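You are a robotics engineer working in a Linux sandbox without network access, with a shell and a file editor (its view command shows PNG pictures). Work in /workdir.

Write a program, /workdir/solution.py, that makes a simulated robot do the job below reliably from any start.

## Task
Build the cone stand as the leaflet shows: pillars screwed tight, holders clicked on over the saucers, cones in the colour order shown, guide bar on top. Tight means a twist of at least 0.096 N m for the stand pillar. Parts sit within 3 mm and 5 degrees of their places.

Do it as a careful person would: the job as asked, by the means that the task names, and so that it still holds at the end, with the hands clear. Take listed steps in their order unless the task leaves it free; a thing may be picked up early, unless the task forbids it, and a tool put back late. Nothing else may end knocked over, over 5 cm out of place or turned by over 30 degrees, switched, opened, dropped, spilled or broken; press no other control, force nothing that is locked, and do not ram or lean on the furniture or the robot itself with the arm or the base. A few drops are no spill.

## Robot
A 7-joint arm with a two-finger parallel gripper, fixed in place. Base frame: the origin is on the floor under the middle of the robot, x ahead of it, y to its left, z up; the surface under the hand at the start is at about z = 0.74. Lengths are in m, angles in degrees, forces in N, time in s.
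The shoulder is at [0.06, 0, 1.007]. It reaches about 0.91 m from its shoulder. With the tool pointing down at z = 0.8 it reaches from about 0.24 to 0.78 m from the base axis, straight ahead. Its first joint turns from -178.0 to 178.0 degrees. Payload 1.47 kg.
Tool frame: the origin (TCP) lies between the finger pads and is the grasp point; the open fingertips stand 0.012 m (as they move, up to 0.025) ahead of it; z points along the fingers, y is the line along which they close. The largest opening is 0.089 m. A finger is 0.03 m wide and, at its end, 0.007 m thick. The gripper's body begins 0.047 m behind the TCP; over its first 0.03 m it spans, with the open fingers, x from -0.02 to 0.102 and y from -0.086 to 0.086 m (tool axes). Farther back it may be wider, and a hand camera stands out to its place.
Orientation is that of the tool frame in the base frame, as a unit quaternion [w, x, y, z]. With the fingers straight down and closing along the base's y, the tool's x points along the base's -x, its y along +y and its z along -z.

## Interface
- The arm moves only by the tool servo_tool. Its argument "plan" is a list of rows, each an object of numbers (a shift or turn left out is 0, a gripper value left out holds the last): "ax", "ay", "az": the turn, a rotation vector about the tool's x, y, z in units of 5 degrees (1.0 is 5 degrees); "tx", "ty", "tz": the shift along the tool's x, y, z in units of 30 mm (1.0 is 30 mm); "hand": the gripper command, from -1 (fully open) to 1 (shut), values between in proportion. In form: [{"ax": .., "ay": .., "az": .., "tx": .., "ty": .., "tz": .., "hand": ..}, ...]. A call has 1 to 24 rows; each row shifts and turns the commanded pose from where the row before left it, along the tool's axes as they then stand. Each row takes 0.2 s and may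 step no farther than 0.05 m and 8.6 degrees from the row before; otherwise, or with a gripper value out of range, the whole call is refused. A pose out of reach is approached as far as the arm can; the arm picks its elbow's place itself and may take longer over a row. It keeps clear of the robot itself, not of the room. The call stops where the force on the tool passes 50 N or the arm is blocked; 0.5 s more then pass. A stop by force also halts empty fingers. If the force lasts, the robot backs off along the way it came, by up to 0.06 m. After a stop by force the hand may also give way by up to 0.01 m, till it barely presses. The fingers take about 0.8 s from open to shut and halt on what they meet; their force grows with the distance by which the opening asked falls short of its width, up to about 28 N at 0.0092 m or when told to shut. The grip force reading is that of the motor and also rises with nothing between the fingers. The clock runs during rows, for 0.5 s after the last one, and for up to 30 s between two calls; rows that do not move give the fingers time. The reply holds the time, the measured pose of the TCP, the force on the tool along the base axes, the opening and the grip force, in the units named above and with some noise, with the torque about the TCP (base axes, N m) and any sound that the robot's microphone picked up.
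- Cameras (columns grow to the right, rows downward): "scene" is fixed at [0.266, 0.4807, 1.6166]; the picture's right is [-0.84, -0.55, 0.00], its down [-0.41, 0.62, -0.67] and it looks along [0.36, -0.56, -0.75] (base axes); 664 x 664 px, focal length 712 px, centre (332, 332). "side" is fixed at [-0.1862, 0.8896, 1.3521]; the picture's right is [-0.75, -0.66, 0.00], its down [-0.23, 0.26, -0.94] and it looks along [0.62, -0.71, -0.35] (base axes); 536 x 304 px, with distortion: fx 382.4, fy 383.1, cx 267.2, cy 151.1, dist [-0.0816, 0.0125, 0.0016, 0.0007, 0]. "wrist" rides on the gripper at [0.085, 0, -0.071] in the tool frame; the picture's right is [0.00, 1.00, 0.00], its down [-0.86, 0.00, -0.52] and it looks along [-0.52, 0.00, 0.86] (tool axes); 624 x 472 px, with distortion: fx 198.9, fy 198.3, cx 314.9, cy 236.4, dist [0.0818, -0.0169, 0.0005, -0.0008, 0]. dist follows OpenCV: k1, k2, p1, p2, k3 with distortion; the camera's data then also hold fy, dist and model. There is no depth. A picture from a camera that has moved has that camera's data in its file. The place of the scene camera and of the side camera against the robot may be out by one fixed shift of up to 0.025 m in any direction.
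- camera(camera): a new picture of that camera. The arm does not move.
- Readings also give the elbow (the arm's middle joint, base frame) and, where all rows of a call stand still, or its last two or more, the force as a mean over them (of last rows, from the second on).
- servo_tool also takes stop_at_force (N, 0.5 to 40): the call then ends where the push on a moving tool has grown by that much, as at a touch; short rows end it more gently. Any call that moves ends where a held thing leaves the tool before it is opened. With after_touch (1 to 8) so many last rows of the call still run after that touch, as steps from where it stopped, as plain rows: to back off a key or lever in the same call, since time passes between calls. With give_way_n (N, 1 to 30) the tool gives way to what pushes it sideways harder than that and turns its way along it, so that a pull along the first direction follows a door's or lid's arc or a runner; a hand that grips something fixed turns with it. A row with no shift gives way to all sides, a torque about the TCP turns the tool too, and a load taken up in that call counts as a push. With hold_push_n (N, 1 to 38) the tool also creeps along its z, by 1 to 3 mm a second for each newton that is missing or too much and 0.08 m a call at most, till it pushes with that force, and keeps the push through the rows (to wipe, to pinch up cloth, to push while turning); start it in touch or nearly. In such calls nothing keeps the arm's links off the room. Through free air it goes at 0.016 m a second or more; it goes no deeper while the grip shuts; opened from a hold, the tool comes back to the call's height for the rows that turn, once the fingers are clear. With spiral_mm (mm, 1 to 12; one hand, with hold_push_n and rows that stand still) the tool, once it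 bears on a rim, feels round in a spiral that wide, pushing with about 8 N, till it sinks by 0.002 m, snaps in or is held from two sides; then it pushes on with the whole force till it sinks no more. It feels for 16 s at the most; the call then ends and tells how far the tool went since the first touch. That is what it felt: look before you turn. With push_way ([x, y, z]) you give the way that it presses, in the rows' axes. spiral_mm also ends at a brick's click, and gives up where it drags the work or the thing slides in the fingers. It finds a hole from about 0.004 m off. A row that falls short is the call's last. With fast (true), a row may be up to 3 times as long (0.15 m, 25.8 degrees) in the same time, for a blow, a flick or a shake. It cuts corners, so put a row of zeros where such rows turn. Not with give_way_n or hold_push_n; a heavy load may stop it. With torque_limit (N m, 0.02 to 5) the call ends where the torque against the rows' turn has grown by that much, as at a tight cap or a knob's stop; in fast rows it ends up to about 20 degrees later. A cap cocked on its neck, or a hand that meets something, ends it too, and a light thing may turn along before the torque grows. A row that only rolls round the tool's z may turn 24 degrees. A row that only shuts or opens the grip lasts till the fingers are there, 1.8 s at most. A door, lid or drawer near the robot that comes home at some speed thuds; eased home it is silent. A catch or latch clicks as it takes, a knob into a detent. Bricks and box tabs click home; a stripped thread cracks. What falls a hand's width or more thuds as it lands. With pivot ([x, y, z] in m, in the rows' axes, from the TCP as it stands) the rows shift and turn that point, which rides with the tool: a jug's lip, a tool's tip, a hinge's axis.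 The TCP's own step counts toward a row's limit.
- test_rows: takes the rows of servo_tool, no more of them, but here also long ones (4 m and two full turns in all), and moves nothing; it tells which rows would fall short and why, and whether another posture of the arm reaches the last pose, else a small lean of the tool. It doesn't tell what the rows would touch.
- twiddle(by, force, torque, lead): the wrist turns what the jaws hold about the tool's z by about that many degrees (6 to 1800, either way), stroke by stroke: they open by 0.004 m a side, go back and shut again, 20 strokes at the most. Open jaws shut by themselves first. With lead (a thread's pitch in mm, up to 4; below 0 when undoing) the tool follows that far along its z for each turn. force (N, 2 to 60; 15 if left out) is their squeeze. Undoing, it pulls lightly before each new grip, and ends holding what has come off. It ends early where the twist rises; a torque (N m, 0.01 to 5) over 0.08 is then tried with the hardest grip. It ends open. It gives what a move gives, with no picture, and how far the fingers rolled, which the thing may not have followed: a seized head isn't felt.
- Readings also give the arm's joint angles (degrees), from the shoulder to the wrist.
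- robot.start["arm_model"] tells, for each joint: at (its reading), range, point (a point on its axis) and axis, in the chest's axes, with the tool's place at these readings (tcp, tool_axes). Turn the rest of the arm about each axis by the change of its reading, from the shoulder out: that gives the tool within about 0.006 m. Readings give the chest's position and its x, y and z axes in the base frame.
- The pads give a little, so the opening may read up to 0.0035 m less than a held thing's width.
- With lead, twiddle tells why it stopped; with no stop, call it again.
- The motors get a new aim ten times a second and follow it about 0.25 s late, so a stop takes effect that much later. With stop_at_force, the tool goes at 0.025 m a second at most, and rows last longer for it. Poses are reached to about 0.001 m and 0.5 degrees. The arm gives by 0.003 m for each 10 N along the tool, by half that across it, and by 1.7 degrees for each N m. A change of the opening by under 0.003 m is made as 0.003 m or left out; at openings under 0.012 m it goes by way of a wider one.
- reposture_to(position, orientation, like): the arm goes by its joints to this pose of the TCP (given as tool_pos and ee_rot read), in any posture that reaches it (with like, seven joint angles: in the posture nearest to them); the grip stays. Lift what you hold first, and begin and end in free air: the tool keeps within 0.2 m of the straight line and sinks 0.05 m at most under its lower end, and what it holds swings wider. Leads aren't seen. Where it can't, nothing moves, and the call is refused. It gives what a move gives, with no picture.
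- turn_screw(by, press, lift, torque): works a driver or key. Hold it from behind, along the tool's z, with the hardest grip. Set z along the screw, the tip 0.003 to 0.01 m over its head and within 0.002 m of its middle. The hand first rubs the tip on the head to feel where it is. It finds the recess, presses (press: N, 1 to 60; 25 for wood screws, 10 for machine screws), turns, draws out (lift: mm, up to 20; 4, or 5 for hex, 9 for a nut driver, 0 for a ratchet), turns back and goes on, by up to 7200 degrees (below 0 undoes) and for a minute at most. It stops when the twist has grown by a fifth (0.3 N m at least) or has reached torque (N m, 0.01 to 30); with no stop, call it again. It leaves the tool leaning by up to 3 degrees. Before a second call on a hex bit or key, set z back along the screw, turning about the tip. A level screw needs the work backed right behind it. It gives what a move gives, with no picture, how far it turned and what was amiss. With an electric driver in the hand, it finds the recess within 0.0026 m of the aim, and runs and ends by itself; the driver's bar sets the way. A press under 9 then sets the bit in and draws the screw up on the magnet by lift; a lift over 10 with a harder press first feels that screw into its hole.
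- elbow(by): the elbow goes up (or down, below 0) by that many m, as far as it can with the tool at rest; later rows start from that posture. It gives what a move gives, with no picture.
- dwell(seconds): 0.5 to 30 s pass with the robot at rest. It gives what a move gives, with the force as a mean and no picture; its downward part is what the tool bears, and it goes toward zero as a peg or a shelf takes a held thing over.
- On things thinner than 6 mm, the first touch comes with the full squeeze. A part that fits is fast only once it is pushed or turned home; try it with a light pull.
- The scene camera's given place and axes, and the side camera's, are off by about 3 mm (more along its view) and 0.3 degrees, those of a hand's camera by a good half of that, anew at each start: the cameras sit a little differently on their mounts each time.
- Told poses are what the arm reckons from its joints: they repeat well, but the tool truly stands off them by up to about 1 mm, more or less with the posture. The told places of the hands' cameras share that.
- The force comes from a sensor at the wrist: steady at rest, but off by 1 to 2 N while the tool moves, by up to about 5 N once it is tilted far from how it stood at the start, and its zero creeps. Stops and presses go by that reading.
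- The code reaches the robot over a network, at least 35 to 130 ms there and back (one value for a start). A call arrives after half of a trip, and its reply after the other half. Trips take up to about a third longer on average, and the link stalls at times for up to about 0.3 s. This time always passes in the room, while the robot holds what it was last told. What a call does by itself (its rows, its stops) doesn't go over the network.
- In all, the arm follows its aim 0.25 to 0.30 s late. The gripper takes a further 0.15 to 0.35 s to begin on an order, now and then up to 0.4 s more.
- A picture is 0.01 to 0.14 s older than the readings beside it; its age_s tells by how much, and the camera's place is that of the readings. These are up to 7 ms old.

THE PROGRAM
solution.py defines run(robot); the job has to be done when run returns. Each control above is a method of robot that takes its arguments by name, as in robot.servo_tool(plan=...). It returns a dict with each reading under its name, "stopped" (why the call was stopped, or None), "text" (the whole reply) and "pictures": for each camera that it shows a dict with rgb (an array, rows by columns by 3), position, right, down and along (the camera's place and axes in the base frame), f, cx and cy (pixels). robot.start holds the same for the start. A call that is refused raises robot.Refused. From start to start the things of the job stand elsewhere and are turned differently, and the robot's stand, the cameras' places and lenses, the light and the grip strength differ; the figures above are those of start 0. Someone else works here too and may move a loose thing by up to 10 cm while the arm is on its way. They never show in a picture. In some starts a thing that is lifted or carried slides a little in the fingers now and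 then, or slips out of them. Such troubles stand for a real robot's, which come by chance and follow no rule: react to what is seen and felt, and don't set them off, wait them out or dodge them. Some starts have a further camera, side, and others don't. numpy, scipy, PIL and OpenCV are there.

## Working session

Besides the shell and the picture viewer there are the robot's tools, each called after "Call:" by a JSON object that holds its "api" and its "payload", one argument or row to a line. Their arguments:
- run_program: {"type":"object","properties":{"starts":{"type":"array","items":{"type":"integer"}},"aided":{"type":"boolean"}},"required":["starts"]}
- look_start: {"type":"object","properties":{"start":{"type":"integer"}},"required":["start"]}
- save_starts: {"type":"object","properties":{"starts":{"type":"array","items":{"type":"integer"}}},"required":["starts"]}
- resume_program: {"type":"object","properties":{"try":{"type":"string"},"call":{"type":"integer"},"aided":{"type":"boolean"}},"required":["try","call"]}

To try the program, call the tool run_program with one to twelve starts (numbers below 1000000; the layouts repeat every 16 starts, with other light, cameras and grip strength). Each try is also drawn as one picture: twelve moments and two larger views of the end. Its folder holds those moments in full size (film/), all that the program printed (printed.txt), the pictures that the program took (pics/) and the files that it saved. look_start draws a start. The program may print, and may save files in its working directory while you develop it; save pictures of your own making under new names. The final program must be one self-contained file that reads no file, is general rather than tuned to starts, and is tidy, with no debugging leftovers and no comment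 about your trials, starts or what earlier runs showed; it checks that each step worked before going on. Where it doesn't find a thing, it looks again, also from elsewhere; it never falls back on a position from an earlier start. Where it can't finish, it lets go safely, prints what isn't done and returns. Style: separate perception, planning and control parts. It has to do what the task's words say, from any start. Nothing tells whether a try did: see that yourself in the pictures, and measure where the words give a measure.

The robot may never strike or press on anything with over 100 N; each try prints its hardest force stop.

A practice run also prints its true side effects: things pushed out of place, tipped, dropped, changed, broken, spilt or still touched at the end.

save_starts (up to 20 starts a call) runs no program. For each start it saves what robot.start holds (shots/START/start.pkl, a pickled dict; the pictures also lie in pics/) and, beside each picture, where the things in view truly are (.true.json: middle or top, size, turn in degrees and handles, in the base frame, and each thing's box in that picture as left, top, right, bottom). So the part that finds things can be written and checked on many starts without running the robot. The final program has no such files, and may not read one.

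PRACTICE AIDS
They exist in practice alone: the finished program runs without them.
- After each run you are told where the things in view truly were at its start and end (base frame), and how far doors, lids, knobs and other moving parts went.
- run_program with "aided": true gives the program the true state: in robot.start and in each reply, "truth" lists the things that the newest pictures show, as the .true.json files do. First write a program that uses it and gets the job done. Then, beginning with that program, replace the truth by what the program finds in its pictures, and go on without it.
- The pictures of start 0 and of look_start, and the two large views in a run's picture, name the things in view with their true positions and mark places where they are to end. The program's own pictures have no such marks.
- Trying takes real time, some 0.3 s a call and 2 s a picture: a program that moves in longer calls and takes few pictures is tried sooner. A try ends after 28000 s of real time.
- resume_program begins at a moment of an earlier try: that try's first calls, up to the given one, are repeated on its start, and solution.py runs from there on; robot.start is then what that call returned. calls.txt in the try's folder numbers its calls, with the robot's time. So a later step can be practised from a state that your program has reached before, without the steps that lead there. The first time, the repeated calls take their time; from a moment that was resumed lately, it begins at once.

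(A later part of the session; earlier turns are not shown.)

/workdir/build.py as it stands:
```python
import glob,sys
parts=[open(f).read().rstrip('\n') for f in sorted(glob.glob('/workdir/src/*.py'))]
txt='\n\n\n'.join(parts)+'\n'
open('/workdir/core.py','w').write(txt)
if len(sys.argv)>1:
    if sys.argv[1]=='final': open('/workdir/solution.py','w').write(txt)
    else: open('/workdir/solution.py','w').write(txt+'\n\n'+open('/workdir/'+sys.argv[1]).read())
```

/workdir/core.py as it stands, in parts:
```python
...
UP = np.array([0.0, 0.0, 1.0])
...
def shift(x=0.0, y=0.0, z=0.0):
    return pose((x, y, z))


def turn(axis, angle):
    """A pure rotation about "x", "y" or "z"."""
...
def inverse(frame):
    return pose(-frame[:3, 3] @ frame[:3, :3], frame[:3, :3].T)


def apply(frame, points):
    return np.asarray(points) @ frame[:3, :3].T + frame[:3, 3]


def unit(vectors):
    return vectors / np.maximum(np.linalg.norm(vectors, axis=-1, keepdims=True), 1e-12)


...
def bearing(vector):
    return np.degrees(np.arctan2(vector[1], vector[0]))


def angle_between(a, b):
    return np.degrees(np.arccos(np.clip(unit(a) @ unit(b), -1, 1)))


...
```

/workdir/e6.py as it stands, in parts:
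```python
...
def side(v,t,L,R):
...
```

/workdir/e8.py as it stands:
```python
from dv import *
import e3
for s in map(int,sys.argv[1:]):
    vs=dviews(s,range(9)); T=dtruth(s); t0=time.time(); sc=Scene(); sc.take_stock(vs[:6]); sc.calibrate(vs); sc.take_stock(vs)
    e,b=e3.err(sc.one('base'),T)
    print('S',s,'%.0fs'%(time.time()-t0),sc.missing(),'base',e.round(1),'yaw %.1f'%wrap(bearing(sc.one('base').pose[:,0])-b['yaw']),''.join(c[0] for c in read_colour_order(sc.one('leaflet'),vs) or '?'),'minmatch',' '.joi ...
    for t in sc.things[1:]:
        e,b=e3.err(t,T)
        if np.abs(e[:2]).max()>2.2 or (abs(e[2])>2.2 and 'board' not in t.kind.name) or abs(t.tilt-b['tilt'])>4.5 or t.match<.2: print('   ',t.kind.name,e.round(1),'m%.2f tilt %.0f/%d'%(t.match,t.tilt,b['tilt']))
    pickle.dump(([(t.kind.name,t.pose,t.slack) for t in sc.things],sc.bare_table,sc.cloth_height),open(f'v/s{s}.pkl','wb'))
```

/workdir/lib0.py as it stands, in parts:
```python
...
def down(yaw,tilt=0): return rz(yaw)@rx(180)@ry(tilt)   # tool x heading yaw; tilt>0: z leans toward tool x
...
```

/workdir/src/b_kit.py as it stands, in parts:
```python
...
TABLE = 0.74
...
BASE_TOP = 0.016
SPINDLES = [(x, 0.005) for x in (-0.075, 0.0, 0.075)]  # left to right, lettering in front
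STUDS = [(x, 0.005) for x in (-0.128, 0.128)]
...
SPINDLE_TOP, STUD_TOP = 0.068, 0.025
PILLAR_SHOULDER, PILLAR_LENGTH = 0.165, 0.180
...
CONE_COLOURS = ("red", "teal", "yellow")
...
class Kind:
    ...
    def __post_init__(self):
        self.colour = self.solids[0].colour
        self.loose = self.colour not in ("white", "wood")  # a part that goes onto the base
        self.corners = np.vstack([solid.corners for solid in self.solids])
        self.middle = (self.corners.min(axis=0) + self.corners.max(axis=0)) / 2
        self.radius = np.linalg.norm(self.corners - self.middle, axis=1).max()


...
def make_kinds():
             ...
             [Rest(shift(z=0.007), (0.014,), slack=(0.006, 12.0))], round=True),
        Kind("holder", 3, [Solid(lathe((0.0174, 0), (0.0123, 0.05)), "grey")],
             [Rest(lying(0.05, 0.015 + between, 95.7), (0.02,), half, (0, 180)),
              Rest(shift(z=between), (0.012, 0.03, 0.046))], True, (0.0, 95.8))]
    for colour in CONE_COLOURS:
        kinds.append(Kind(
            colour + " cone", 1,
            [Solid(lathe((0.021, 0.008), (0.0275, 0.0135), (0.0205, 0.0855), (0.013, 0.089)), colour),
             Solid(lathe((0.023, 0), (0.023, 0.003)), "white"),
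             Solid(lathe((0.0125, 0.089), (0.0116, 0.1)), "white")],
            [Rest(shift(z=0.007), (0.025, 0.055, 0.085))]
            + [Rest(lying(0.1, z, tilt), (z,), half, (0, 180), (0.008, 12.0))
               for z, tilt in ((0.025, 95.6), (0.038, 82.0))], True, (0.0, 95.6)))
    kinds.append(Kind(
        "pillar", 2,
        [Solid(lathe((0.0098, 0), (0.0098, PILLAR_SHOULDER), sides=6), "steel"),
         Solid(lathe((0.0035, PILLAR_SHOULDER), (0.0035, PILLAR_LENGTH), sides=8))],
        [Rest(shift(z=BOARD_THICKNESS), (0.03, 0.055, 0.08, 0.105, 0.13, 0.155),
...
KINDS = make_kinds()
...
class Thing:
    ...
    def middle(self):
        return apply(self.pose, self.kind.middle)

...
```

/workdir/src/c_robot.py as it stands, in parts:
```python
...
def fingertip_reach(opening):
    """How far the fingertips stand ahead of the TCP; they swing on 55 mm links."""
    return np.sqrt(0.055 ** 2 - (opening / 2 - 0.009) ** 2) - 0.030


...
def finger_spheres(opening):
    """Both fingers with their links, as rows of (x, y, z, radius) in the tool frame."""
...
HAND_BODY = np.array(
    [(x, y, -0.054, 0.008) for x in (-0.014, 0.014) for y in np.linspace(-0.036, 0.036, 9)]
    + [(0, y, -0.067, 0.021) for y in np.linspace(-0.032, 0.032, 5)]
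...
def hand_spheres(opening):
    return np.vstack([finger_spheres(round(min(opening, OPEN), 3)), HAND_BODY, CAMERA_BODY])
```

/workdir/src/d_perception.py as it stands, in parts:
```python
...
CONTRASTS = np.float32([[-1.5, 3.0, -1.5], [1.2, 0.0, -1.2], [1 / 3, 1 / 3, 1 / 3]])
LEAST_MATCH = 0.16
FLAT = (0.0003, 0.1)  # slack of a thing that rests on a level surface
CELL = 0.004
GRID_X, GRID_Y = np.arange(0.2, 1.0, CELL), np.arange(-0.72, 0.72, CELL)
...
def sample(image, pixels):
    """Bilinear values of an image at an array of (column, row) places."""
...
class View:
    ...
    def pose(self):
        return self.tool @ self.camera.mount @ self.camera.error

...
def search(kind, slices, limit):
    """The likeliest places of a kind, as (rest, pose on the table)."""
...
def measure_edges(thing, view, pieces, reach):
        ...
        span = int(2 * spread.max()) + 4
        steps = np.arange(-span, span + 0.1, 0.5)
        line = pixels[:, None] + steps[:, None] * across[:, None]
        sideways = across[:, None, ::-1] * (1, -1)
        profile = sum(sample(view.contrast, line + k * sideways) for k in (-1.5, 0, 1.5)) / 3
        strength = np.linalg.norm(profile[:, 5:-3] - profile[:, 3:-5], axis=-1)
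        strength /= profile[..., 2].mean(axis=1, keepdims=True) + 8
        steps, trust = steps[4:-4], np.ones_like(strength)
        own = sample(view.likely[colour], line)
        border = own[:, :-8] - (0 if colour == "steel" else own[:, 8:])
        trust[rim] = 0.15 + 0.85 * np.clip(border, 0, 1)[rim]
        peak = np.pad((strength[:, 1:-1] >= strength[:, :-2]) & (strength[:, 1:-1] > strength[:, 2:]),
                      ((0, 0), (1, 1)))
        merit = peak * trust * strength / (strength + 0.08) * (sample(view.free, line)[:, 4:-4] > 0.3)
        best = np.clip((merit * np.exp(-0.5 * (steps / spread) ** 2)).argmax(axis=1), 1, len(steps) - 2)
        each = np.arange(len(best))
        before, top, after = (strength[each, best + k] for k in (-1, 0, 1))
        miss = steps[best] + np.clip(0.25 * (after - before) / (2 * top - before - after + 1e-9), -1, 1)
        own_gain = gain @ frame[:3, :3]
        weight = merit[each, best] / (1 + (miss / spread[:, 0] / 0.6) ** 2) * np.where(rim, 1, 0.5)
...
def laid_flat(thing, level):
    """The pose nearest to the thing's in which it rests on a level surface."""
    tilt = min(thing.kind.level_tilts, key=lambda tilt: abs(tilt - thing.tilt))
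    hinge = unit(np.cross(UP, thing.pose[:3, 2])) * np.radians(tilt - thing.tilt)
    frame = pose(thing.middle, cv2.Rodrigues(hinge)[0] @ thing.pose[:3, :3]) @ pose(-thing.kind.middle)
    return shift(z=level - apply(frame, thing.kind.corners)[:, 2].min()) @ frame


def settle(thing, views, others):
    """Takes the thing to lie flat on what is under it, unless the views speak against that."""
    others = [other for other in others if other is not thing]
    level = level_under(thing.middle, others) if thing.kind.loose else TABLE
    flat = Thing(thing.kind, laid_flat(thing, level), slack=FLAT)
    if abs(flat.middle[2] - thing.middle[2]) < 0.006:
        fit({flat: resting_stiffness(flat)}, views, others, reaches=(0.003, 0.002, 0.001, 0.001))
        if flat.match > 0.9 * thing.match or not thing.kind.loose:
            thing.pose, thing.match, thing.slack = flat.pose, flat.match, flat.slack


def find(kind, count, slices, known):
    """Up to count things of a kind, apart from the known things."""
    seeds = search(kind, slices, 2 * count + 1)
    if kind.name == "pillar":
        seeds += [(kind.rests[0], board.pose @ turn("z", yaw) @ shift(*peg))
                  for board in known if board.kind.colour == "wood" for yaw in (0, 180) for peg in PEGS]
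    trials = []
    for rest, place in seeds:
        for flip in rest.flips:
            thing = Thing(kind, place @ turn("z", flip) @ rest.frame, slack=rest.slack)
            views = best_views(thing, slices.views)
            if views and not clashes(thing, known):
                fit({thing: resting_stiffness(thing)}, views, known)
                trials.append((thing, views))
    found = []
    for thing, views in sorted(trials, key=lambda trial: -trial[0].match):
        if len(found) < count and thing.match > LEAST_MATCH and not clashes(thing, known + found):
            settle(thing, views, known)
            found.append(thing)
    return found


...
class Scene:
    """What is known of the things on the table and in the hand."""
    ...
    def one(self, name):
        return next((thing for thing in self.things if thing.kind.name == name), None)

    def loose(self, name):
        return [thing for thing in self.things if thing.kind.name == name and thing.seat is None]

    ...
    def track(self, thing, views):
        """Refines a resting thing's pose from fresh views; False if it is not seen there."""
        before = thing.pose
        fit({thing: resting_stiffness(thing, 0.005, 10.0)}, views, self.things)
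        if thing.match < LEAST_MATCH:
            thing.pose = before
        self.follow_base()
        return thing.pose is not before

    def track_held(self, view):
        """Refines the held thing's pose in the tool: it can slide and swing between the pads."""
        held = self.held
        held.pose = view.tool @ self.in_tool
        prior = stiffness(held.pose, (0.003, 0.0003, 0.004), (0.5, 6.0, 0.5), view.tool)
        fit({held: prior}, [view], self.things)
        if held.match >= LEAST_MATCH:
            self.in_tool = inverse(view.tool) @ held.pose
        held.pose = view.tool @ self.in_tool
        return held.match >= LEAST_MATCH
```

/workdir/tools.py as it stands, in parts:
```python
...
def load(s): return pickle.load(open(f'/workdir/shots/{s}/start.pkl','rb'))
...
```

View /workdir/v/a.png

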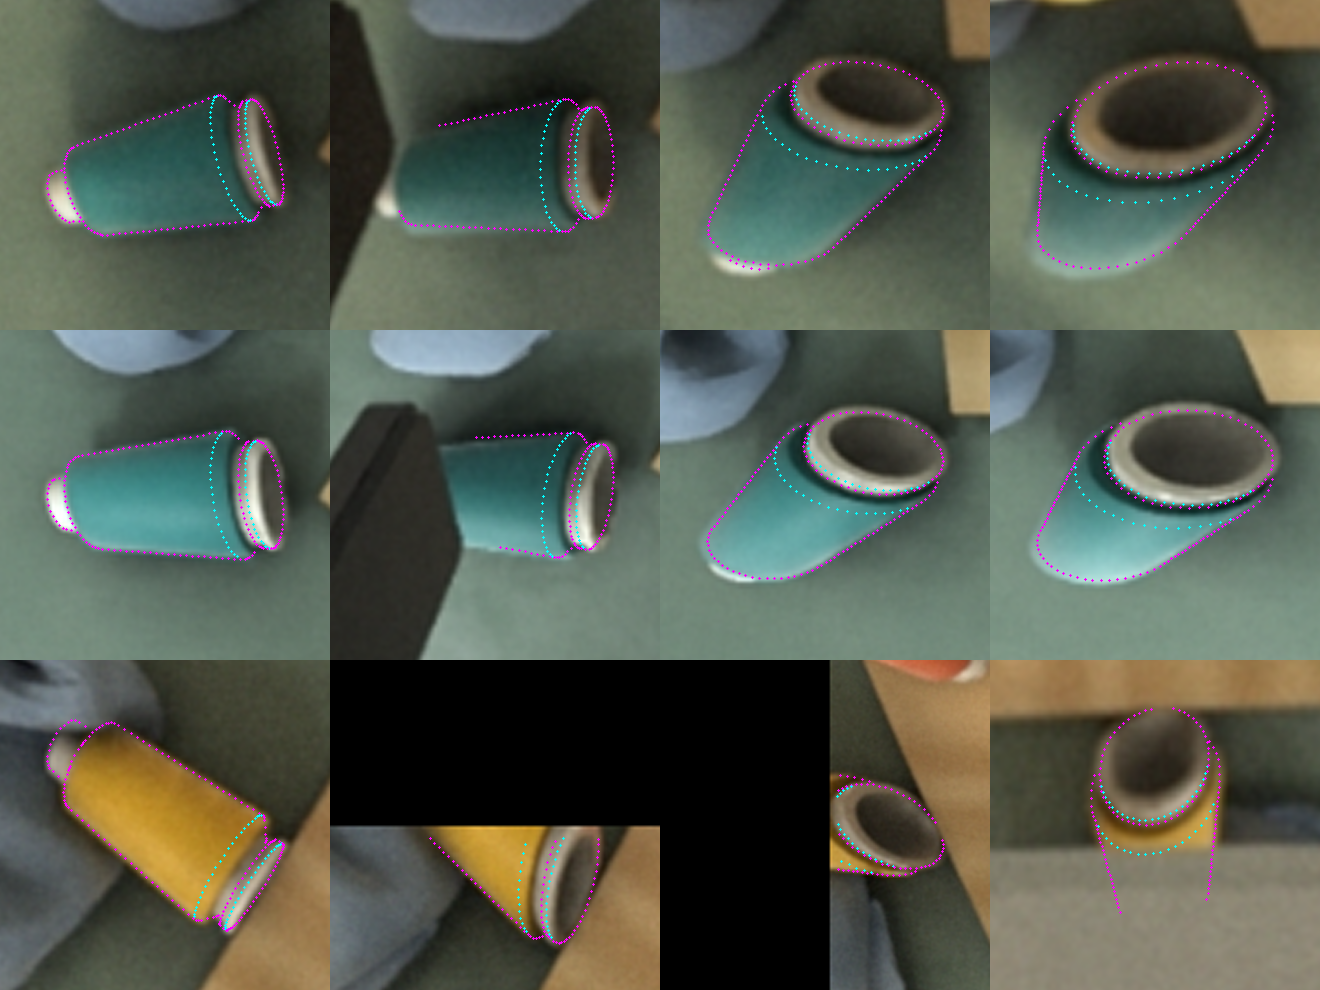

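```bash
cd /workdir && python - <<'EOF'
p='src/b_kit.py'; t=open(p).read()
t=t.replace('(0.023, 0.003)), "white")','(0.023, 0.003)), "plain")').replace('(0.0116, 0.1)), "white")','(0.0116, 0.1)), "plain")').replace('"steel"','"plain"')
t=t.replace("""        self.loose = self""","""        self.least_match = 0.11 if self.colour in CONE_COLOURS else 0.16  # yarn has soft edges
        self.loose = self""")
open(p,'w').write(t)
p='src/c_robot.py'; t=open(p).read()
t=t.replace("for y in np.linspace(-0.036, 0.036, 9)]","for y in np.linspace(-0.04, 0.04, 11)]")
t+='''

SHOULDER = np.array([0.06, 0.0, 1.007])
UPPER_ARM, FOREARM, FOREARM_BEND = 0.2977, 0.3512, np.radians(12.75)
WRIST_BEHIND, WRIST_ASIDE = 0.247, 0.076
LAST_JOINT_RANGE = 155.0


def arm_posture(tools):
    """The elbow-up posture for an array of tool poses.

    Returns the arm as spheres, the angle of its last joint, and whether the pose is in easy reach.
    """
    axis = tools[:, :3, 2]
    flange = tools[:, :3, 3] - WRIST_BEHIND * axis
    aside = unit((flange - SHOULDER) * (1, 1, 0))
    for _ in range(5):
        wrist = flange - WRIST_ASIDE * aside
        span = np.linalg.norm(wrist - SHOULDER, axis=1, keepdims=True)
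        along = (wrist - SHOULDER) / span
        above = unit(UP - along[:, 2:] * along)
        ahead = np.clip((span ** 2 + UPPER_ARM ** 2 - FOREARM ** 2) / (2 * span), -UPPER_ARM, UPPER_ARM)
        elbow = SHOULDER + ahead * along + np.sqrt(UPPER_ARM ** 2 - ahead ** 2) * above
        chord = unit(wrist - elbow)
        forearm = np.cos(FOREARM_BEND) * chord + np.sin(FOREARM_BEND) * np.cross(np.cross(along, above), chord)
        bend = np.sum(forearm * axis, axis=1, keepdims=True)
        aside = unit(forearm - bend * axis)
    last = np.degrees(np.arctan2(-np.sum(aside * tools[:, :3, 1], axis=1), np.sum(aside * tools[:, :3, 0], axis=1)))
    reachable = ((span[:, 0] < UPPER_ARM + FOREARM - 0.004) & (np.abs(last) < LAST_JOINT_RANGE)
                 & (np.linalg.norm((wrist - SHOULDER)[:, :2], axis=1) > 0.17)
                 & (bend[:, 0] < 0.985) & (bend[:, 0] > -0.75))
    centres = [flange, (flange + wrist) / 2] + [wrist - back * forearm for back in (0, 0.07, 0.14, 0.21)]
    radii = np.array([0.055, 0.06, 0.075, 0.07, 0.07, 0.07])
    return np.dstack([np.stack(centres, axis=1), np.tile(radii, (len(tools), 1))]), last, reachable


def pointing(heading, lean=0.0):
    """The tool pointing down, with the camera's side towards heading and the tips leaning that way."""
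    return turn("z", heading) @ turn("x", 180) @ turn("y", lean)


def around_shoulder(radius, azimuth, height):
    return shift(*SHOULDER[:2], height) @ turn("z", azimuth) @ shift(x=radius)
'''
open(p,'w').write(t)
p='src/d_perception.py'; t=open(p).read()
t=t.replace('"steel"','"plain"').replace("LEAST_MATCH = 0.16\n","")
t=t.replace("thing.match > LEAST_MATCH","thing.match > kind.least_match").replace("thing.match < LEAST_MATCH","thing.match < thing.kind.least_match").replace("held.match >= LEAST_MATCH","held.match >= held.kind.least_match")
t=t.replace("""        own = sample(view.likely[colour], line)
        border = own[:, :-8] - (0 if colour == "plain" else own[:, 8:])
""","""        own = sample(view.likely[colour], line)
        inner = np.maximum(own, np.roll(own, 4, axis=1)) if colour in CONE_COLOURS else own
        border = inner[:, :-8] - (0 if colour == "plain" else own[:, 8:])
""")
t=t.replace("""    if abs(flat.middle[2] - thing.middle[2]) < 0.006:
""","""    corners = apply(flat.pose, thing.kind.corners)
    sunk = any(other.gap(corners).min() < -0.002 for other in others if not other.kind.loose)
    if abs(flat.middle[2] - thing.middle[2]) < 0.006 and not (sunk and thing.kind.loose):
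""")
t=t.replace("""    seeds = search(kind, slices, 2 * count + 1)
    if kind.name == "pillar":
        seeds += [(kind.rests[0], board.pose @ turn("z", yaw) @ shift(*peg))
""","""    seeds = [(1.0, rest, place) for rest, place in search(kind, slices, 2 * count + 1)]
    if kind.name == "pillar":
        seeds += [(1.4, kind.rests[0], board.pose @ turn("z", yaw) @ shift(*peg))
""")
t=t.replace("for rest, place in seeds:","for favour, rest, place in seeds:").replace("trials.append((thing, views))","trials.append((favour * thing.match, thing, views))").replace("for thing, views in sorted(trials, key=lambda trial: -trial[0].match):","for _, thing, views in sorted(trials, key=lambda trial: -trial[0]):")
open(p,'w').write(t)
EOF
cat > src/e_planning.py <<'EOF'
# ======================================================================================
# Planning
# ======================================================================================

LEAST_GAP = 0.0012
TRAVEL_GAP = 0.018
SEAT_HEIGHTS = {"pillar": BASE_TOP, "saucer": BASE_TOP, "holder": 0.020, "cone": 0.020,
                "bar": BASE_TOP + PILLAR_SHOULDER}
ENTRY_HEIGHTS = {"pillar": STUD_TOP, "saucer": SPINDLE_TOP, "holder": SPINDLE_TOP, "cone": 0.070,
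                 "bar": BASE_TOP + PILLAR_LENGTH}


def family(kind):
    return kind.name.split()[-1]


@dataclass(eq=False)
class Grip:
    """A way to hold a part: its pose in the tool, and its width between the pads."""
    in_tool: np.ndarray
    width: float
    cost: float
    mounts: bool = False  # fit for putting the part on the base
    stands: bool = False  # fit for standing the part on its foot


def across(height, lean, offset, depth, width):
    """A part's pose in the tool with its axis across the closing direction.

    The axis leans that much from the fingers; its point at that height lies at that
    offset from the middle of the pads and at that depth behind the fingertips.
    """
    return shift(offset, 0, fingertip_reach(width) - depth) @ turn("y", 180 + lean) @ shift(z=-height)


def both_ways(*values):
    return sorted({sign * value for value in values for sign in (1, -1)})


def side_grips(height, width, depths):
    """Grips for a round part that lies on its side."""
    return [Grip(across(height, lean, offset, depth, width), width,
                 40 * (max(depths) - depth) + 25 * abs(offset) + abs(abs(lean) - 50) / 150 + 0.1 * (lean > 0),
                 stands=abs(lean) <= 62)
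            for lean in both_ways(42, 52, 62, 80, 96, 115, 135) for offset in both_ways(0, 0.007)
            for depth in depths]


@functools.lru_cache(maxsize=None)
def grips_for(name, upright):
    leans = both_ways(0, 7, 13, 20)
    if name == "saucer":
        return [Grip(across(0.012, lean, offset, depth, 0.058), 0.058,
                     150 * (0.009 - depth) + 30 * abs(offset) + abs(lean) / 40, True, True)
                for lean in leans for offset in both_ways(0, 0.007) for depth in (0.006, 0.0075, 0.009)]
    if name == "holder" and upright:
        return [Grip(across(0.05, lean, offset, 0.024, 0.029), 0.029,
                     30 * abs(offset) + abs(lean) / 30, abs(lean) <= 20, True)
                for lean in leans + both_ways(35) for offset in both_ways(0, 0.005)]
    if name == "holder":
        lengthwise = [Grip(shift(offset, 0, fingertip_reach(0.05) - depth) @ turn("x", 90) @ shift(z=-0.025),
                           0.05, 0.5 + 60 * (0.008 - depth) + 25 * abs(offset))
                      for offset in both_ways(0, 0.007) for depth in (-0.004, 0.002, 0.008)]
        return side_grips(0.027, 0.031, (0.004, 0.007, 0.011)) + lengthwise
    if name == "cone" and upright:
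        return [Grip(across(0.066, lean, 0, 0.006, 0.045), 0.045, abs(lean) / 30, abs(lean) <= 30, True)
                for lean in leans + both_ways(30, 40, 50)]
    if name == "cone":
        return side_grips(0.06, 0.047, (0.005, 0.01, 0.016))
    if name == "pillar" and upright:
        return [Grip(across(0.145, lean, 0, 0.025, 0.017), 0.017, abs(lean) / 15, True)
                for lean in leans + both_ways(30)]
    if name == "pillar":
        return [Grip(across(0.1, lean, offset, depth, 0.018), 0.018, 100 * (0.006 - depth) + abs(lean) / 60, True)
                for lean in both_ways(60, 75, 90) for offset in both_ways(0, 0.007) for depth in (0.003, 0.006)]
    return [Grip(across(0.008, lean, 0, depth, 0.02), 0.02, 80 * (0.011 - depth) + abs(lean) / 20, True)
            for lean in leans for depth in (0.006, 0.008, 0.011)]


def spins_of(thing):
    """The turns about its own axis that leave a part as it is, for the fingers."""
    if thing.kind.name == "bar":
        return 0, 180
    return range(0, 360, 60 if thing.kind.name == "pillar" and thing.tilt < 45 else 15)


def squared_up(thing):
    """The thing's pose; for a round one, spun so that its y axis is level."""
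    if not thing.kind.round:
        return thing.pose
    axis = thing.pose[:3, 2]
    lean = axis if thing.tilt > 1 else thing.middle - SHOULDER
    return pose(thing.pose[:3, 3]) @ turn("z", bearing(lean)) @ turn("y", thing.tilt if thing.tilt > 1 else 0)


def carried_spheres(kind, in_tool):
    """A row of spheres that covers a held part, in the tool frame."""
    sizes = np.ptp(kind.corners, axis=0)
    longest = np.argmax(sizes)
    steps = np.linspace(-0.45, 0.45, 2 + int(sizes[longest] / 0.02))[:, None] * sizes * np.eye(3)[longest]
    radius = np.sort(sizes)[1] / 2 + 0.002
    return np.c_[apply(in_tool, kind.middle + steps * (kind.name != "saucer")), np.full(len(steps), radius)]


@dataclass
class Move:
    """Take a part in a grip and bring it to its seat, or to a better resting pose."""
    part: Thing
    grip: Grip
    pick: np.ndarray
    opening: float
    purpose: str  # "mount", "stand" or "lay"
    goal: np.ndarray  # the part's pose at the end
    cost: float


class Planner:
    def __init__(self, scene):
        self.scene = scene

    # ----- clearances -----

    def gaps(self, tools, spheres, skip=()):
        """For each tool pose, the least gap to the ground and to the other things."""
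        arm, _, reachable = arm_posture(tools)
        centres = np.einsum("nij,sj->nsi", tools[:, :3, :3], spheres[:, :3]) + tools[:, None, :3, 3]
        centres = np.concatenate([centres, arm[..., :3]], axis=1)
        radii = np.r_[spheres[:, 3], arm[0, :, 3]]
        ground = np.where(reachable, (centres[..., 2] - radii).min(axis=1) - TABLE, -1.0)
        things = np.full(len(tools), 0.05)
        for thing in self.scene.things:
            live = np.flatnonzero(np.minimum(ground, things) > 0)
            if thing in skip or thing is self.scene.held or not len(live):
                continue
            local = apply(inverse(thing.pose), centres[live])
            low, high = thing.kind.corners.min(axis=0), thing.kind.corners.max(axis=0)
            near = np.maximum(low - local, local - high).max(axis=-1) - radii < 0.03
            gap = np.full(near.shape, np.inf)
            gap[near] = np.min([solid.gap(local[near]) for solid in thing.kind.solids], axis=0)
            least = ground if thing.kind.colour == "wood" else things
            least[live] = np.minimum(least[live], (gap - radii).min(axis=1))
        return ground, things

    def cloth_depth(self, tools, spheres):
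        centres = np.einsum("nij,sj->nsi", tools[:, :3, :3], spheres[:, :3]) + tools[:, None, :3, 3]
        cells = (centres[..., 1::-1] - (GRID_Y[0], GRID_X[0])) / CELL
        heights = sample(np.float32(self.scene.cloth_height), cells)
        return np.where(heights > 0, TABLE + heights - centres[..., 2] + spheres[:, 3], 0).max(axis=1).clip(0)

    def costs(self, tools, width, opening, part):
        """How awkward each tool pose is, with the fingers anywhere from width to opening."""
        tools = np.array(tools)
        lean = np.degrees(np.arccos(np.clip(-tools[:, 2, 2], -1, 1)))
        costs = np.full(len(tools), np.inf)
        usable = np.flatnonzero((lean < 65) & arm_posture(shift(z=0.04) @ tools)[2])
        if len(usable):
            tools = tools[usable]
            spheres = np.vstack([hand_spheres(opening), finger_spheres(round(width, 3))])
            ground, things = self.gaps(tools, spheres, [part])
            cost = (0.4 * np.exp(-ground.clip(0) / 0.002) + 3 * np.exp(-things.clip(0) / 0.004)
                    + 25 * self.cloth_depth(tools, spheres) + (lean[usable] / 70) ** 2
                    + 0.4 * (arm_posture(tools)[1] / LAST_JOINT_RANGE) ** 2)
            costs[usable] = np.where(np.minimum(ground, things) > LEAST_GAP, cost, np.inf)
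        return costs

    # ----- picking and placing -----

    def picks(self, part, grips):
        """For each grip, the best (cost, tool pose, opening) at which to take the part."""
        frames = np.array([squared_up(part) @ turn("z", spin) for spin in spins_of(part)])
        best = {}
        for width in {grip.width for grip in grips}:
            group = [grip for grip in grips if grip.width == width]
            tools = np.array([frames @ inverse(grip.in_tool) for grip in group])
            sideways = np.abs(tools[..., 2, 1])
            for play, extra in ((0.02, 0.0), (0.011, 0.4)):
                costs = self.costs(tools.reshape(-1, 4, 4), width, width + play, part).reshape(sideways.shape)
                for grip, row, poses in zip(group, costs + extra + 1.5 * sideways, tools):
                    if row.min() < best.get(grip, (np.inf,))[0]:
                        best[grip] = (row.min(), poses[row.argmin()], width + play)
        return best

    def best_goal(self, part, grip, in_tool, goals, extras=0.0):
        """The least awkward of some end poses for a part in a grip, as (cost, pose)."""
        costs = self.costs(np.array(goals) @ inverse(in_tool), grip.width, grip.width + 0.012, part) + extras
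        return costs.min(), goals[costs.argmin()]

    def seat_goals(self, part, seat):
        spins = (0, 180) if part.kind.name == "bar" else range(0, 360, 15)
        return [self.scene.one("base").pose @ seat @ turn("z", spin) for spin in spins], 0.0

    def free_spots(self, part, count=3):
        """Places on the bare table with room all round, not far from the part."""
        room = ndimage.distance_transform_edt(ndimage.binary_closing(self.scene.bare_table, iterations=2)) * CELL
        spots = []
        for radius, azimuth in itertools.product(np.arange(0.3, 0.62, 0.04), range(-70, 71, 7)):
            spot = around_shoulder(radius, azimuth, TABLE)[:3, 3]
            cell = np.round((spot[:2] - (GRID_X[0], GRID_Y[0])) / CELL).astype(int)
            if 0 <= cell[0] < len(GRID_X) and 0 <= cell[1] < len(GRID_Y):
                column = spot + np.outer((0.004, 0.015, 0.05), UP)
                clear = min([room[tuple(cell)]] + [thing.gap(column).min() for thing in self.scene.things
                                                   if thing is not part])
                if clear > part.kind.radius + 0.012:
                    away = np.linalg.norm(spot - part.middle)
                    spots.append((8 * max(0.11 - clear, 0) + 0.8 * away + 2 * abs(radius - 0.42), spot))
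        chosen = []
        for cost, spot in sorted(spots, key=lambda entry: entry[0]):
            if len(chosen) < count and all(np.linalg.norm(spot - other) > 0.1 for _, other in chosen):
                chosen.append((cost, spot))
        return chosen

    def standing_goals(self, part):
        entries = [(pose(spot) @ turn("z", spin), cost)
                   for cost, spot in self.free_spots(part) for spin in range(0, 360, 30)]
        return [goal for goal, _ in entries], np.array([cost for _, cost in entries])

    def lying_goals(self, part):
        """Poses on the side from which the part can be stood up next."""
        grips = [grip for grip in grips_for(family(part.kind), False) if grip.stands]
        entries = []
        for (cost, spot), heading in itertools.product(self.free_spots(part, 2), range(0, 360, 45)):
            ghost = Thing(part.kind, pose(spot) @ turn("z", heading) @ turn("y", 90) @ pose(-part.kind.middle))
            frame = laid_flat(ghost, TABLE)
            tools = [frame @ turn("z", spin) @ inverse(grip.in_tool) for grip in grips[::5] for spin in (0, 180)]
            cost += self.costs(tools, grips[0].width, grips[0].width + 0.02, part).min()
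            entries += [(frame @ turn("z", spin), cost) for spin in range(0, 360, 45)]
        return [goal for goal, _ in entries], np.array([cost for _, cost in entries])

    def plan(self, part, seat):
        """The next move that brings a part towards its seat, or None."""
        upright = part.tilt < 45
        picks = self.picks(part, grips_for(family(part.kind), upright))
        ranked = sorted(picks, key=lambda grip: picks[grip][0] + grip.cost)
        options = [("mount", 0.0, lambda grip: grip.mounts, lambda: self.seat_goals(part, seat)),
                   ("stand", 1.5, lambda grip: grip.stands, lambda: self.standing_goals(part))]
        if not upright and part.kind.round:
            options.append(("lay", 2.5, lambda grip: True, lambda: self.lying_goals(part)))
        best = None
        for purpose, toll, suits, list_goals in options:
            goals = None
            for grip in filter(suits, ranked):
                cost = toll + grip.cost + picks[grip][0]
                if best and cost >= best.cost:
                    break
                goals = goals or list_goals()
                if not goals[0]:
                    break
                place_cost, goal = self.best_goal(part, grip, grip.in_tool, *goals)
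                if cost + place_cost < (best.cost if best else np.inf):
                    best = Move(part, grip, *picks[grip][1:], purpose, goal, cost + place_cost)
        return best

    def press_pose(self, holder):
        """A tool pose with the shut fingertips bearing on the middle of a holder's top."""
        top = pose(apply(holder.pose, (0, 0, 0.05)))
        ways = [(lean, offset) for lean in both_ways(0, 6, 12, 18, 24)
                for offset in ((-0.007, 0, 0.007) if lean == 0 else (0.015 * np.sign(lean),))]
        entries = [(top @ turn("z", spin) @ inverse(across(0, lean, offset, 0, 0)), abs(lean) / 30 + 30 * abs(offset))
                   for lean, offset in ways for spin in range(0, 360, 15)]
        costs = self.costs([tool for tool, _ in entries], 0, 0, holder) + [cost for _, cost in entries]
        return entries[costs.argmin()][0] if np.isfinite(costs.min()) else None

    # ----- travel -----

    def route(self, start, goal, opening):
        """Legs of tool poses from start to goal: up, across on the lowest clear way, and down."""
        spheres = hand_spheres(opening)
        if self.scene.held:
            spheres = np.vstack([spheres, carried_spheres(self.scene.held.kind, self.scene.in_tool)])
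        options = []
        for height, inward in itertools.product(np.arange(0.8, 1.2, 0.025), (1.0, 0.62, 0.52, 0.42, 0.32)):
            if height >= min(start[2, 3], goal[2, 3]) - 0.025:
                ends = [lifted(end, height) for end in (start, goal)]
                vias = [drawn_in(end, max(height, end[2, 3]), inward) for end in ends]
                stops = [start, ends[0], *vias, ends[1], goal]
                options.append((sum(map(distance, stops, stops[1:])) + 0.5 * height, stops))
        for margin in (TRAVEL_GAP, TRAVEL_GAP / 3):
            for _, stops in sorted(options, key=lambda option: option[0]):
                legs = [sweep(a, b) for a, b in zip(stops, stops[1:])]
                poses = np.array([stops[1]] + legs[1] + legs[2] + legs[3])
                last = arm_posture(poses)[1]
                if (np.abs(np.diff(last)) < 90).all():
                    poses = poses[np.abs(last) <= LAST_JOINT_RANGE]
                    clear = np.minimum(*self.gaps(poses, spheres)) - self.cloth_depth(poses, spheres)
                    if (clear > margin).all():
                        return [leg for leg in legs if leg]
        return None


def lifted(tool, height):
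    """The pose raised straight up towards a height, as far as the arm reaches."""
    poses = np.array([shift(z=rise) @ tool for rise in np.linspace(0, max(height - tool[2, 3], 0), 9)])
    return poses[max(np.cumprod(arm_posture(poses[1:])[2]).sum(), 0)]


def drawn_in(tool, height, radius):
    """The pose at that height, drawn in to at most that far from the shoulder's axis."""
    outward = (tool[:3, 3] - SHOULDER) * (1, 1, 0)
    excess = max(np.linalg.norm(outward) - radius, 0)
    return pose(UP * (height - tool[2, 3]) - excess * unit(outward)) @ tool


def polar(tool):
    """Radius and azimuth about the shoulder, height, and twist and swing against that azimuth."""
    outward = tool[:2, 3] - SHOULDER[:2]
    local = turn("z", -bearing(outward))[:3, :3] @ tool[:3, :3]
    swing = unit(np.cross(-UP, local[:, 2])) * np.radians(angle_between(-UP, local[:, 2]))
    twist = bearing(cv2.Rodrigues(-swing)[0] @ local[:, 0])
    return np.array([np.linalg.norm(outward), bearing(outward), tool[2, 3], twist, *swing])


def sweep(start, goal):
    """Poses from start (left out) to goal, on a way that keeps the arm's posture."""
    first, last = polar(start), polar(goal)
    change = np.abs(last - first)
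    way = np.linalg.norm([change[0], np.radians(change[1]) * max(first[0], last[0]), change[2]])
    angle = abs(last[1] - first[1] + last[3] - first[3]) + np.degrees(np.linalg.norm(change[4:]))
    angle += change[1] * max(np.linalg.norm(first[4:]), np.linalg.norm(last[4:]))
    count = int(np.ceil(max(way / 0.028, angle / 7.0) - 1e-3))
    return [around_shoulder(*step[:3]) @ pose(rotation=cv2.Rodrigues(step[4:])[0]) @ pointing(step[3])
            for step in np.linspace(first, last, count + 1)[1:]]
EOF
cat > e16.py <<'EOF'
from dv import *
def scene(s):
    sc=Scene(); W,sc.bare_table,sc.cloth_height=pickle.load(open(f'v/s{s}.pkl','rb')); sc.things=[Thing(KINDS[k],P,slack=sl) for k,P,sl in W]; return sc
def lean(T): return angle_between(T[:3,2],-UP)
if __name__=='__main__':
  for s in map(int,sys.argv[1:]):
    sc=scene(s); pl=Planner(sc); t0=time.time(); out=[]; tool=around_shoulder(.4,0,1.02)@pointing(0,20)
    jobs=[('pillar',a) for a in STUDS]+[('saucer',a) for a in SPINDLES]+[('holder',a) for a in SPINDLES]+[(c+' cone',a) for c,a in zip(CONE_COLOURS,SPINDLES)]+[('bar',(0,.005))]
    for nm,at in jobs:
        seat=shift(*at,SEAT_HEIGHTS[family(KINDS[nm])]); txt=nm[:3]
        for k in range(4):
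            ms=[m for m in (pl.plan(p,seat) for p in sc.loose(nm)) if m]
            if not ms: txt+=' NONE!!'; break
            m=min(ms,key=lambda m:m.cost); place=m.goal@inverse(m.grip.in_tool)
            if pl.route(tool,shift(z=.05)@m.pick,m.opening) is None: txt+=' NOROUTE1'
            sc.held,sc.in_tool=m.part,m.grip.in_tool
            up=ENTRY_HEIGHTS[family(KINDS[nm])]-seat[2,3]+.012 if m.purpose=='mount' else .03
            if pl.route(m.pick,shift(z=up)@place,m.grip.width) is None: txt+=' NOROUTE2'
            sc.held=None; tool=place
            txt+=' %s%.1f(%.0f,%.0f%s)'%(m.purpose[0],m.cost,lean(m.pick),lean(place),'L' if m.grip.width==.05 else ''); m.part.pose=m.goal
            if m.purpose=='mount':
                m.part.seat=seat
                if nm=='holder': P=pl.press_pose(m.part); txt+=' NOPRESS' if P is None else ' p%.0f'%lean(P)
                if nm=='pillar':
                    g=[g for g in grips_for('pillar',True) if g.cost==0]
                    if not pl.picks(m.part,g): txt+=' NOTOP'
                break
        out.append(txt)
    print(s,'%.0fs'%(time.time()-t0),'|'.join(out))
EOF
export OMP_NUM_THREADS=1; python e8.py 0 1 2 3 4 5 6 7 > a.log 2>&1 & sleep 1; python e8.py 8 9 10 11 12 13 14 15 > b.log 2>&1; wait; cat a.log b.log | grep -v '^S.*\[\] base'; python e16.py 0 1 2 3 4 5 6 7 > a.log 2>&1 & sleep 1; python e16.py 8 9 10 11 12 13 14 15 > b.log 2>&1; wait; cat a.log b.log
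```

```text
    saucer [ 0.   1.3 -1.8] m0.38 tilt 11/16
    saucer [-0.2  1.6 -8. ] m0.36 tilt 0/16
    yellow cone [-0.6 -0.8  2.6] m0.35 tilt 81/76
    saucer [-0.1  0.4 -2.4] m0.33 tilt 2/0
    yellow cone [ 0.8  1.9 -4.1] m0.31 tilt 96/89
0 18s pil m0.0(0,0)|pil m1.5(20,20)|sau m1.8(7,7)|sau m1.3(0,0)|sau m1.8(11,7)|hol s3.4(54,42) m0.8(7,7) p0|hol s3.5(54,42) m0.2(0,0) p0|hol s3.7(44,52) m0.8(7,7) p0|red m0.7(13,13)|tea m0.2(0,0)|yel m0.7(13,13)|bar m0.6(7,7)
1 20s pil m0.0(0,0)|pil m1.5(20,20)|sau m1.8(7,7)|sau m1.3(3,0)|sau m1.8(7,7)|hol s3.4(54,42) m0.8(7,7) p0|hol s3.5(54,42) m0.2(0,0) p0|hol l3.8(0,0) s3.2(44,52) m0.8(13,13) p0|red m0.7(13,13)|tea s3.3(44,52) m0.2(0,0)|yel m0.7(7,7)|bar m0.6(7,7)
2 19s pil m0.0(0,0)|pil m0.9(13,13)|sau m1.8(7,7)|sau m1.1(0,0)|sau m1.8(7,7)|hol l3.6(0,0) s3.2(44,52) m0.8(13,13) p0|hol l3.7(0,0) s3.2(44,52) m0.2(0,0) p0|hol l3.7(0,0) s3.2(44,52) m0.6(7,7) p0|red l5.5(42,39) s3.0(44,52) m0.7(13,13)|tea m0.2(0,0)|yel m0.5(7,7)|bar m0.1(0,0)
3 20s pil m0.0(0,0)|pil m0.5(7,7)|sau m1.8(7,7)|sau m1.2(0,0)|sau m1.7(0,0)|hol s3.5(34,62) m0.8(7,7) p0|hol l3.8(0,0) s3.2(44,52) m0.2(0,0) p0|hol l3.9(0,0) s3.2(44,52) m0.8(13,13) p0|red l5.6(39,39) s3.0(44,52) m0.7(13,13)|tea m0.2(0,0)|yel m0.6(7,7)|bar m0.2(0,0)
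4 21s pil m0.0(0,0)|pil m0.5(7,7)|sau m1.8(7,7)|sau m1.3(0,0)|sau m1.9(4,7)|hol l3.6(0,0) s3.2(44,52) m0.8(7,7) p0|hol s3.4(34,62) m0.2(0,0) p0|hol l3.7(0,0) s3.2(44,52) m0.8(7,7) p0|red m1.0(20,20)|tea s3.2(44,52) NOROUTE1 m0.2(0,0)|yel m0.7(13,13)|bar m0.2(1,0)
5 18s pil NOROUTE1 m0.0(0,0)|pil m1.5(20,20)|sau m1.8(7,7)|sau m1.2(0,0)|sau m1.8(7,7)|hol s3.5(34,62) m0.6(7,7) p0|hol l3.7(0,0) s3.2(44,52) m0.2(0,0) p0|hol l3.7(0,0) s3.3(44,52) m0.8(13,13) p0|red m0.6(7,7)|tea m0.2(0,0)|yel m0.7(13,13)|bar m0.5(7,7)
6 29s pil m0.0(0,0)|pil m0.5(7,7)|sau m1.8(7,7)|sau m1.1(0,0)|sau m1.9(0,0)|hol l3.7(0,0) l3.4(0,0) l3.4(0,0) l3.4(0,0)|hol l3.4(0,0) l3.4(0,0) l3.4(0,0) l3.4(0,0)|hol l3.4(0,0) l3.4(0,0) l3.4(0,0) l3.4(0,0)|red m1.6(30,30)|tea s3.1(44,52) m0.0(0,0)|yel m0.8(13,13)|bar m0.1(0,0)
7 21s pil m0.0(0,0)|pil m0.5(7,7)|sau m1.8(7,7)|sau m1.1(0,0)|sau m1.8(7,7)|hol s3.6(34,62) m0.8(13,13) p0|hol s3.4(44,52) m0.2(0,0) p0|hol s3.5(54,42) m0.6(7,7) p0|red m1.3(20,20)|tea m0.2(0,0)|yel l3.9(15,0) s3.0(44,52) m0.6(7,7)|bar m0.1(1,0)
8 24s pil m0.0(0,0)|pil m0.9(13,13)|sau m1.8(7,7)|sau m1.2(0,0)|sau m1.8(7,7)|hol l3.6(0,0) l3.4(0,0) l3.4(0,0) l3.4(0,0)|hol l3.4(0,0) l3.4(0,0) l3.4(0,0) l3.4(0,0)|hol l3.4(0,0) l3.4(0,0) l3.4(0,0) l3.4(0,0)|red m0.7(13,13)|tea s3.2(44,52) m0.1(0,0)|yel m0.6(13,13)|bar m0.2(0,0)
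9 19s pil m0.0(0,0)|pil m0.9(13,13)|sau m1.6(0,0)|sau m1.2(0,0)|sau m1.9(8,7)|hol NOROUTE2 s3.4(54,42) NOROUTE1 m0.8(13,13) p0|hol l3.6(0,0) s3.2(44,52) m0.2(0,0) p0|hol l4.7(15,0) s3.2(44,52) m0.8(7,7) p0|red m0.7(7,7)|tea s3.2(44,52) m0.2(0,0)|yel m0.7(13,13)|bar m0.2(0,0)
10 20s pil m0.0(0,0)|pil m0.5(7,7)|sau m1.8(7,7)|sau m1.2(0,0)|sau m1.8(7,7)|hol l3.6(0,0) s3.2(44,52) m0.8(13,13) p0|hol l3.7(0,0) s3.2(44,52) m0.2(0,0) p0|hol l3.7(0,0) s3.2(44,52) m0.6(7,7) p0|red m1.4(20,20)|tea m0.2(0,0)|yel m0.5(7,7)|bar m0.1(0,0)
11 19s pil m0.0(0,0)|pil m0.5(7,7)|sau m1.8(7,7)|sau m1.3(0,0)|sau m1.8(0,0)|hol s3.6(34,62) m0.6(7,7) p0|hol s3.4(54,42) m0.2(0,0) p0|hol l3.7(0,0) s3.2(44,52) m0.8(13,13) p0|red m0.7(13,13)|tea m0.2(0,0)|yel m0.7(13,13)|bar m0.1(0,0)
12 21s pil m0.0(0,0)|pil m0.5(7,7)|sau m1.8(7,7)|sau m1.2(0,0)|sau m2.0(7,7)|hol l3.6(0,0) s3.2(44,52) m0.7(7,7) p0|hol l3.8(0,0) s3.3(44,52) m0.2(0,0) p0|hol s3.5(54,42) m0.8(13,13) p0|red m0.7(13,13)|tea m0.2(0,0)|yel m0.7(13,13)|bar m0.1(0,0)
13 20s pil m0.0(0,0)|pil m1.5(20,20)|sau m1.8(7,7)|sau m1.1(0,0)|sau m1.9(6,7)|hol s3.5(54,42) m0.8(13,13) p0|hol l3.7(0,0) s3.3(44,52) m0.2(0,0) p0|hol l3.8(0,0) s3.3(44,52) m0.7(7,7) p0|red l4.6(24,19) s3.0(44,52) m0.7(13,13)|tea m0.2(0,0)|yel m0.6(7,7)|bar NOROUTE1 m0.1(0,0)
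14 19s pil m0.0(0,0)|pil m0.9(13,13)|sau m1.8(7,7)|sau m1.2(0,0)|sau m1.6(0,0)|hol l3.8(0,0) s3.3(44,52) m0.6(7,7) p0|hol l3.9(0,0) s3.3(44,52) m0.2(0,0) p0|hol l4.4(6,6L) s3.3(44,52) m0.8(13,13) p0|red NONE!!|tea m0.2(0,0)|yel m0.7(7,7)|bar m0.2(0,0)
15 21s pil m0.0(0,0)|pil m0.5(7,7)|sau m1.8(7,7)|sau m1.1(0,0)|sau m1.8(7,7)|hol l3.6(0,0) s3.2(44,52) m0.8(13,13) p0|hol l4.4(6,6L) s3.3(44,52) m0.2(0,0) p0|hol s3.6(54,42) m0.6(7,7) p0|red m1.4(20,20)|tea m0.2(0,0)|yel l4.6(24,19) s3.0(44,52) m0.6(7,7)|bar m0.1(0,0)
```

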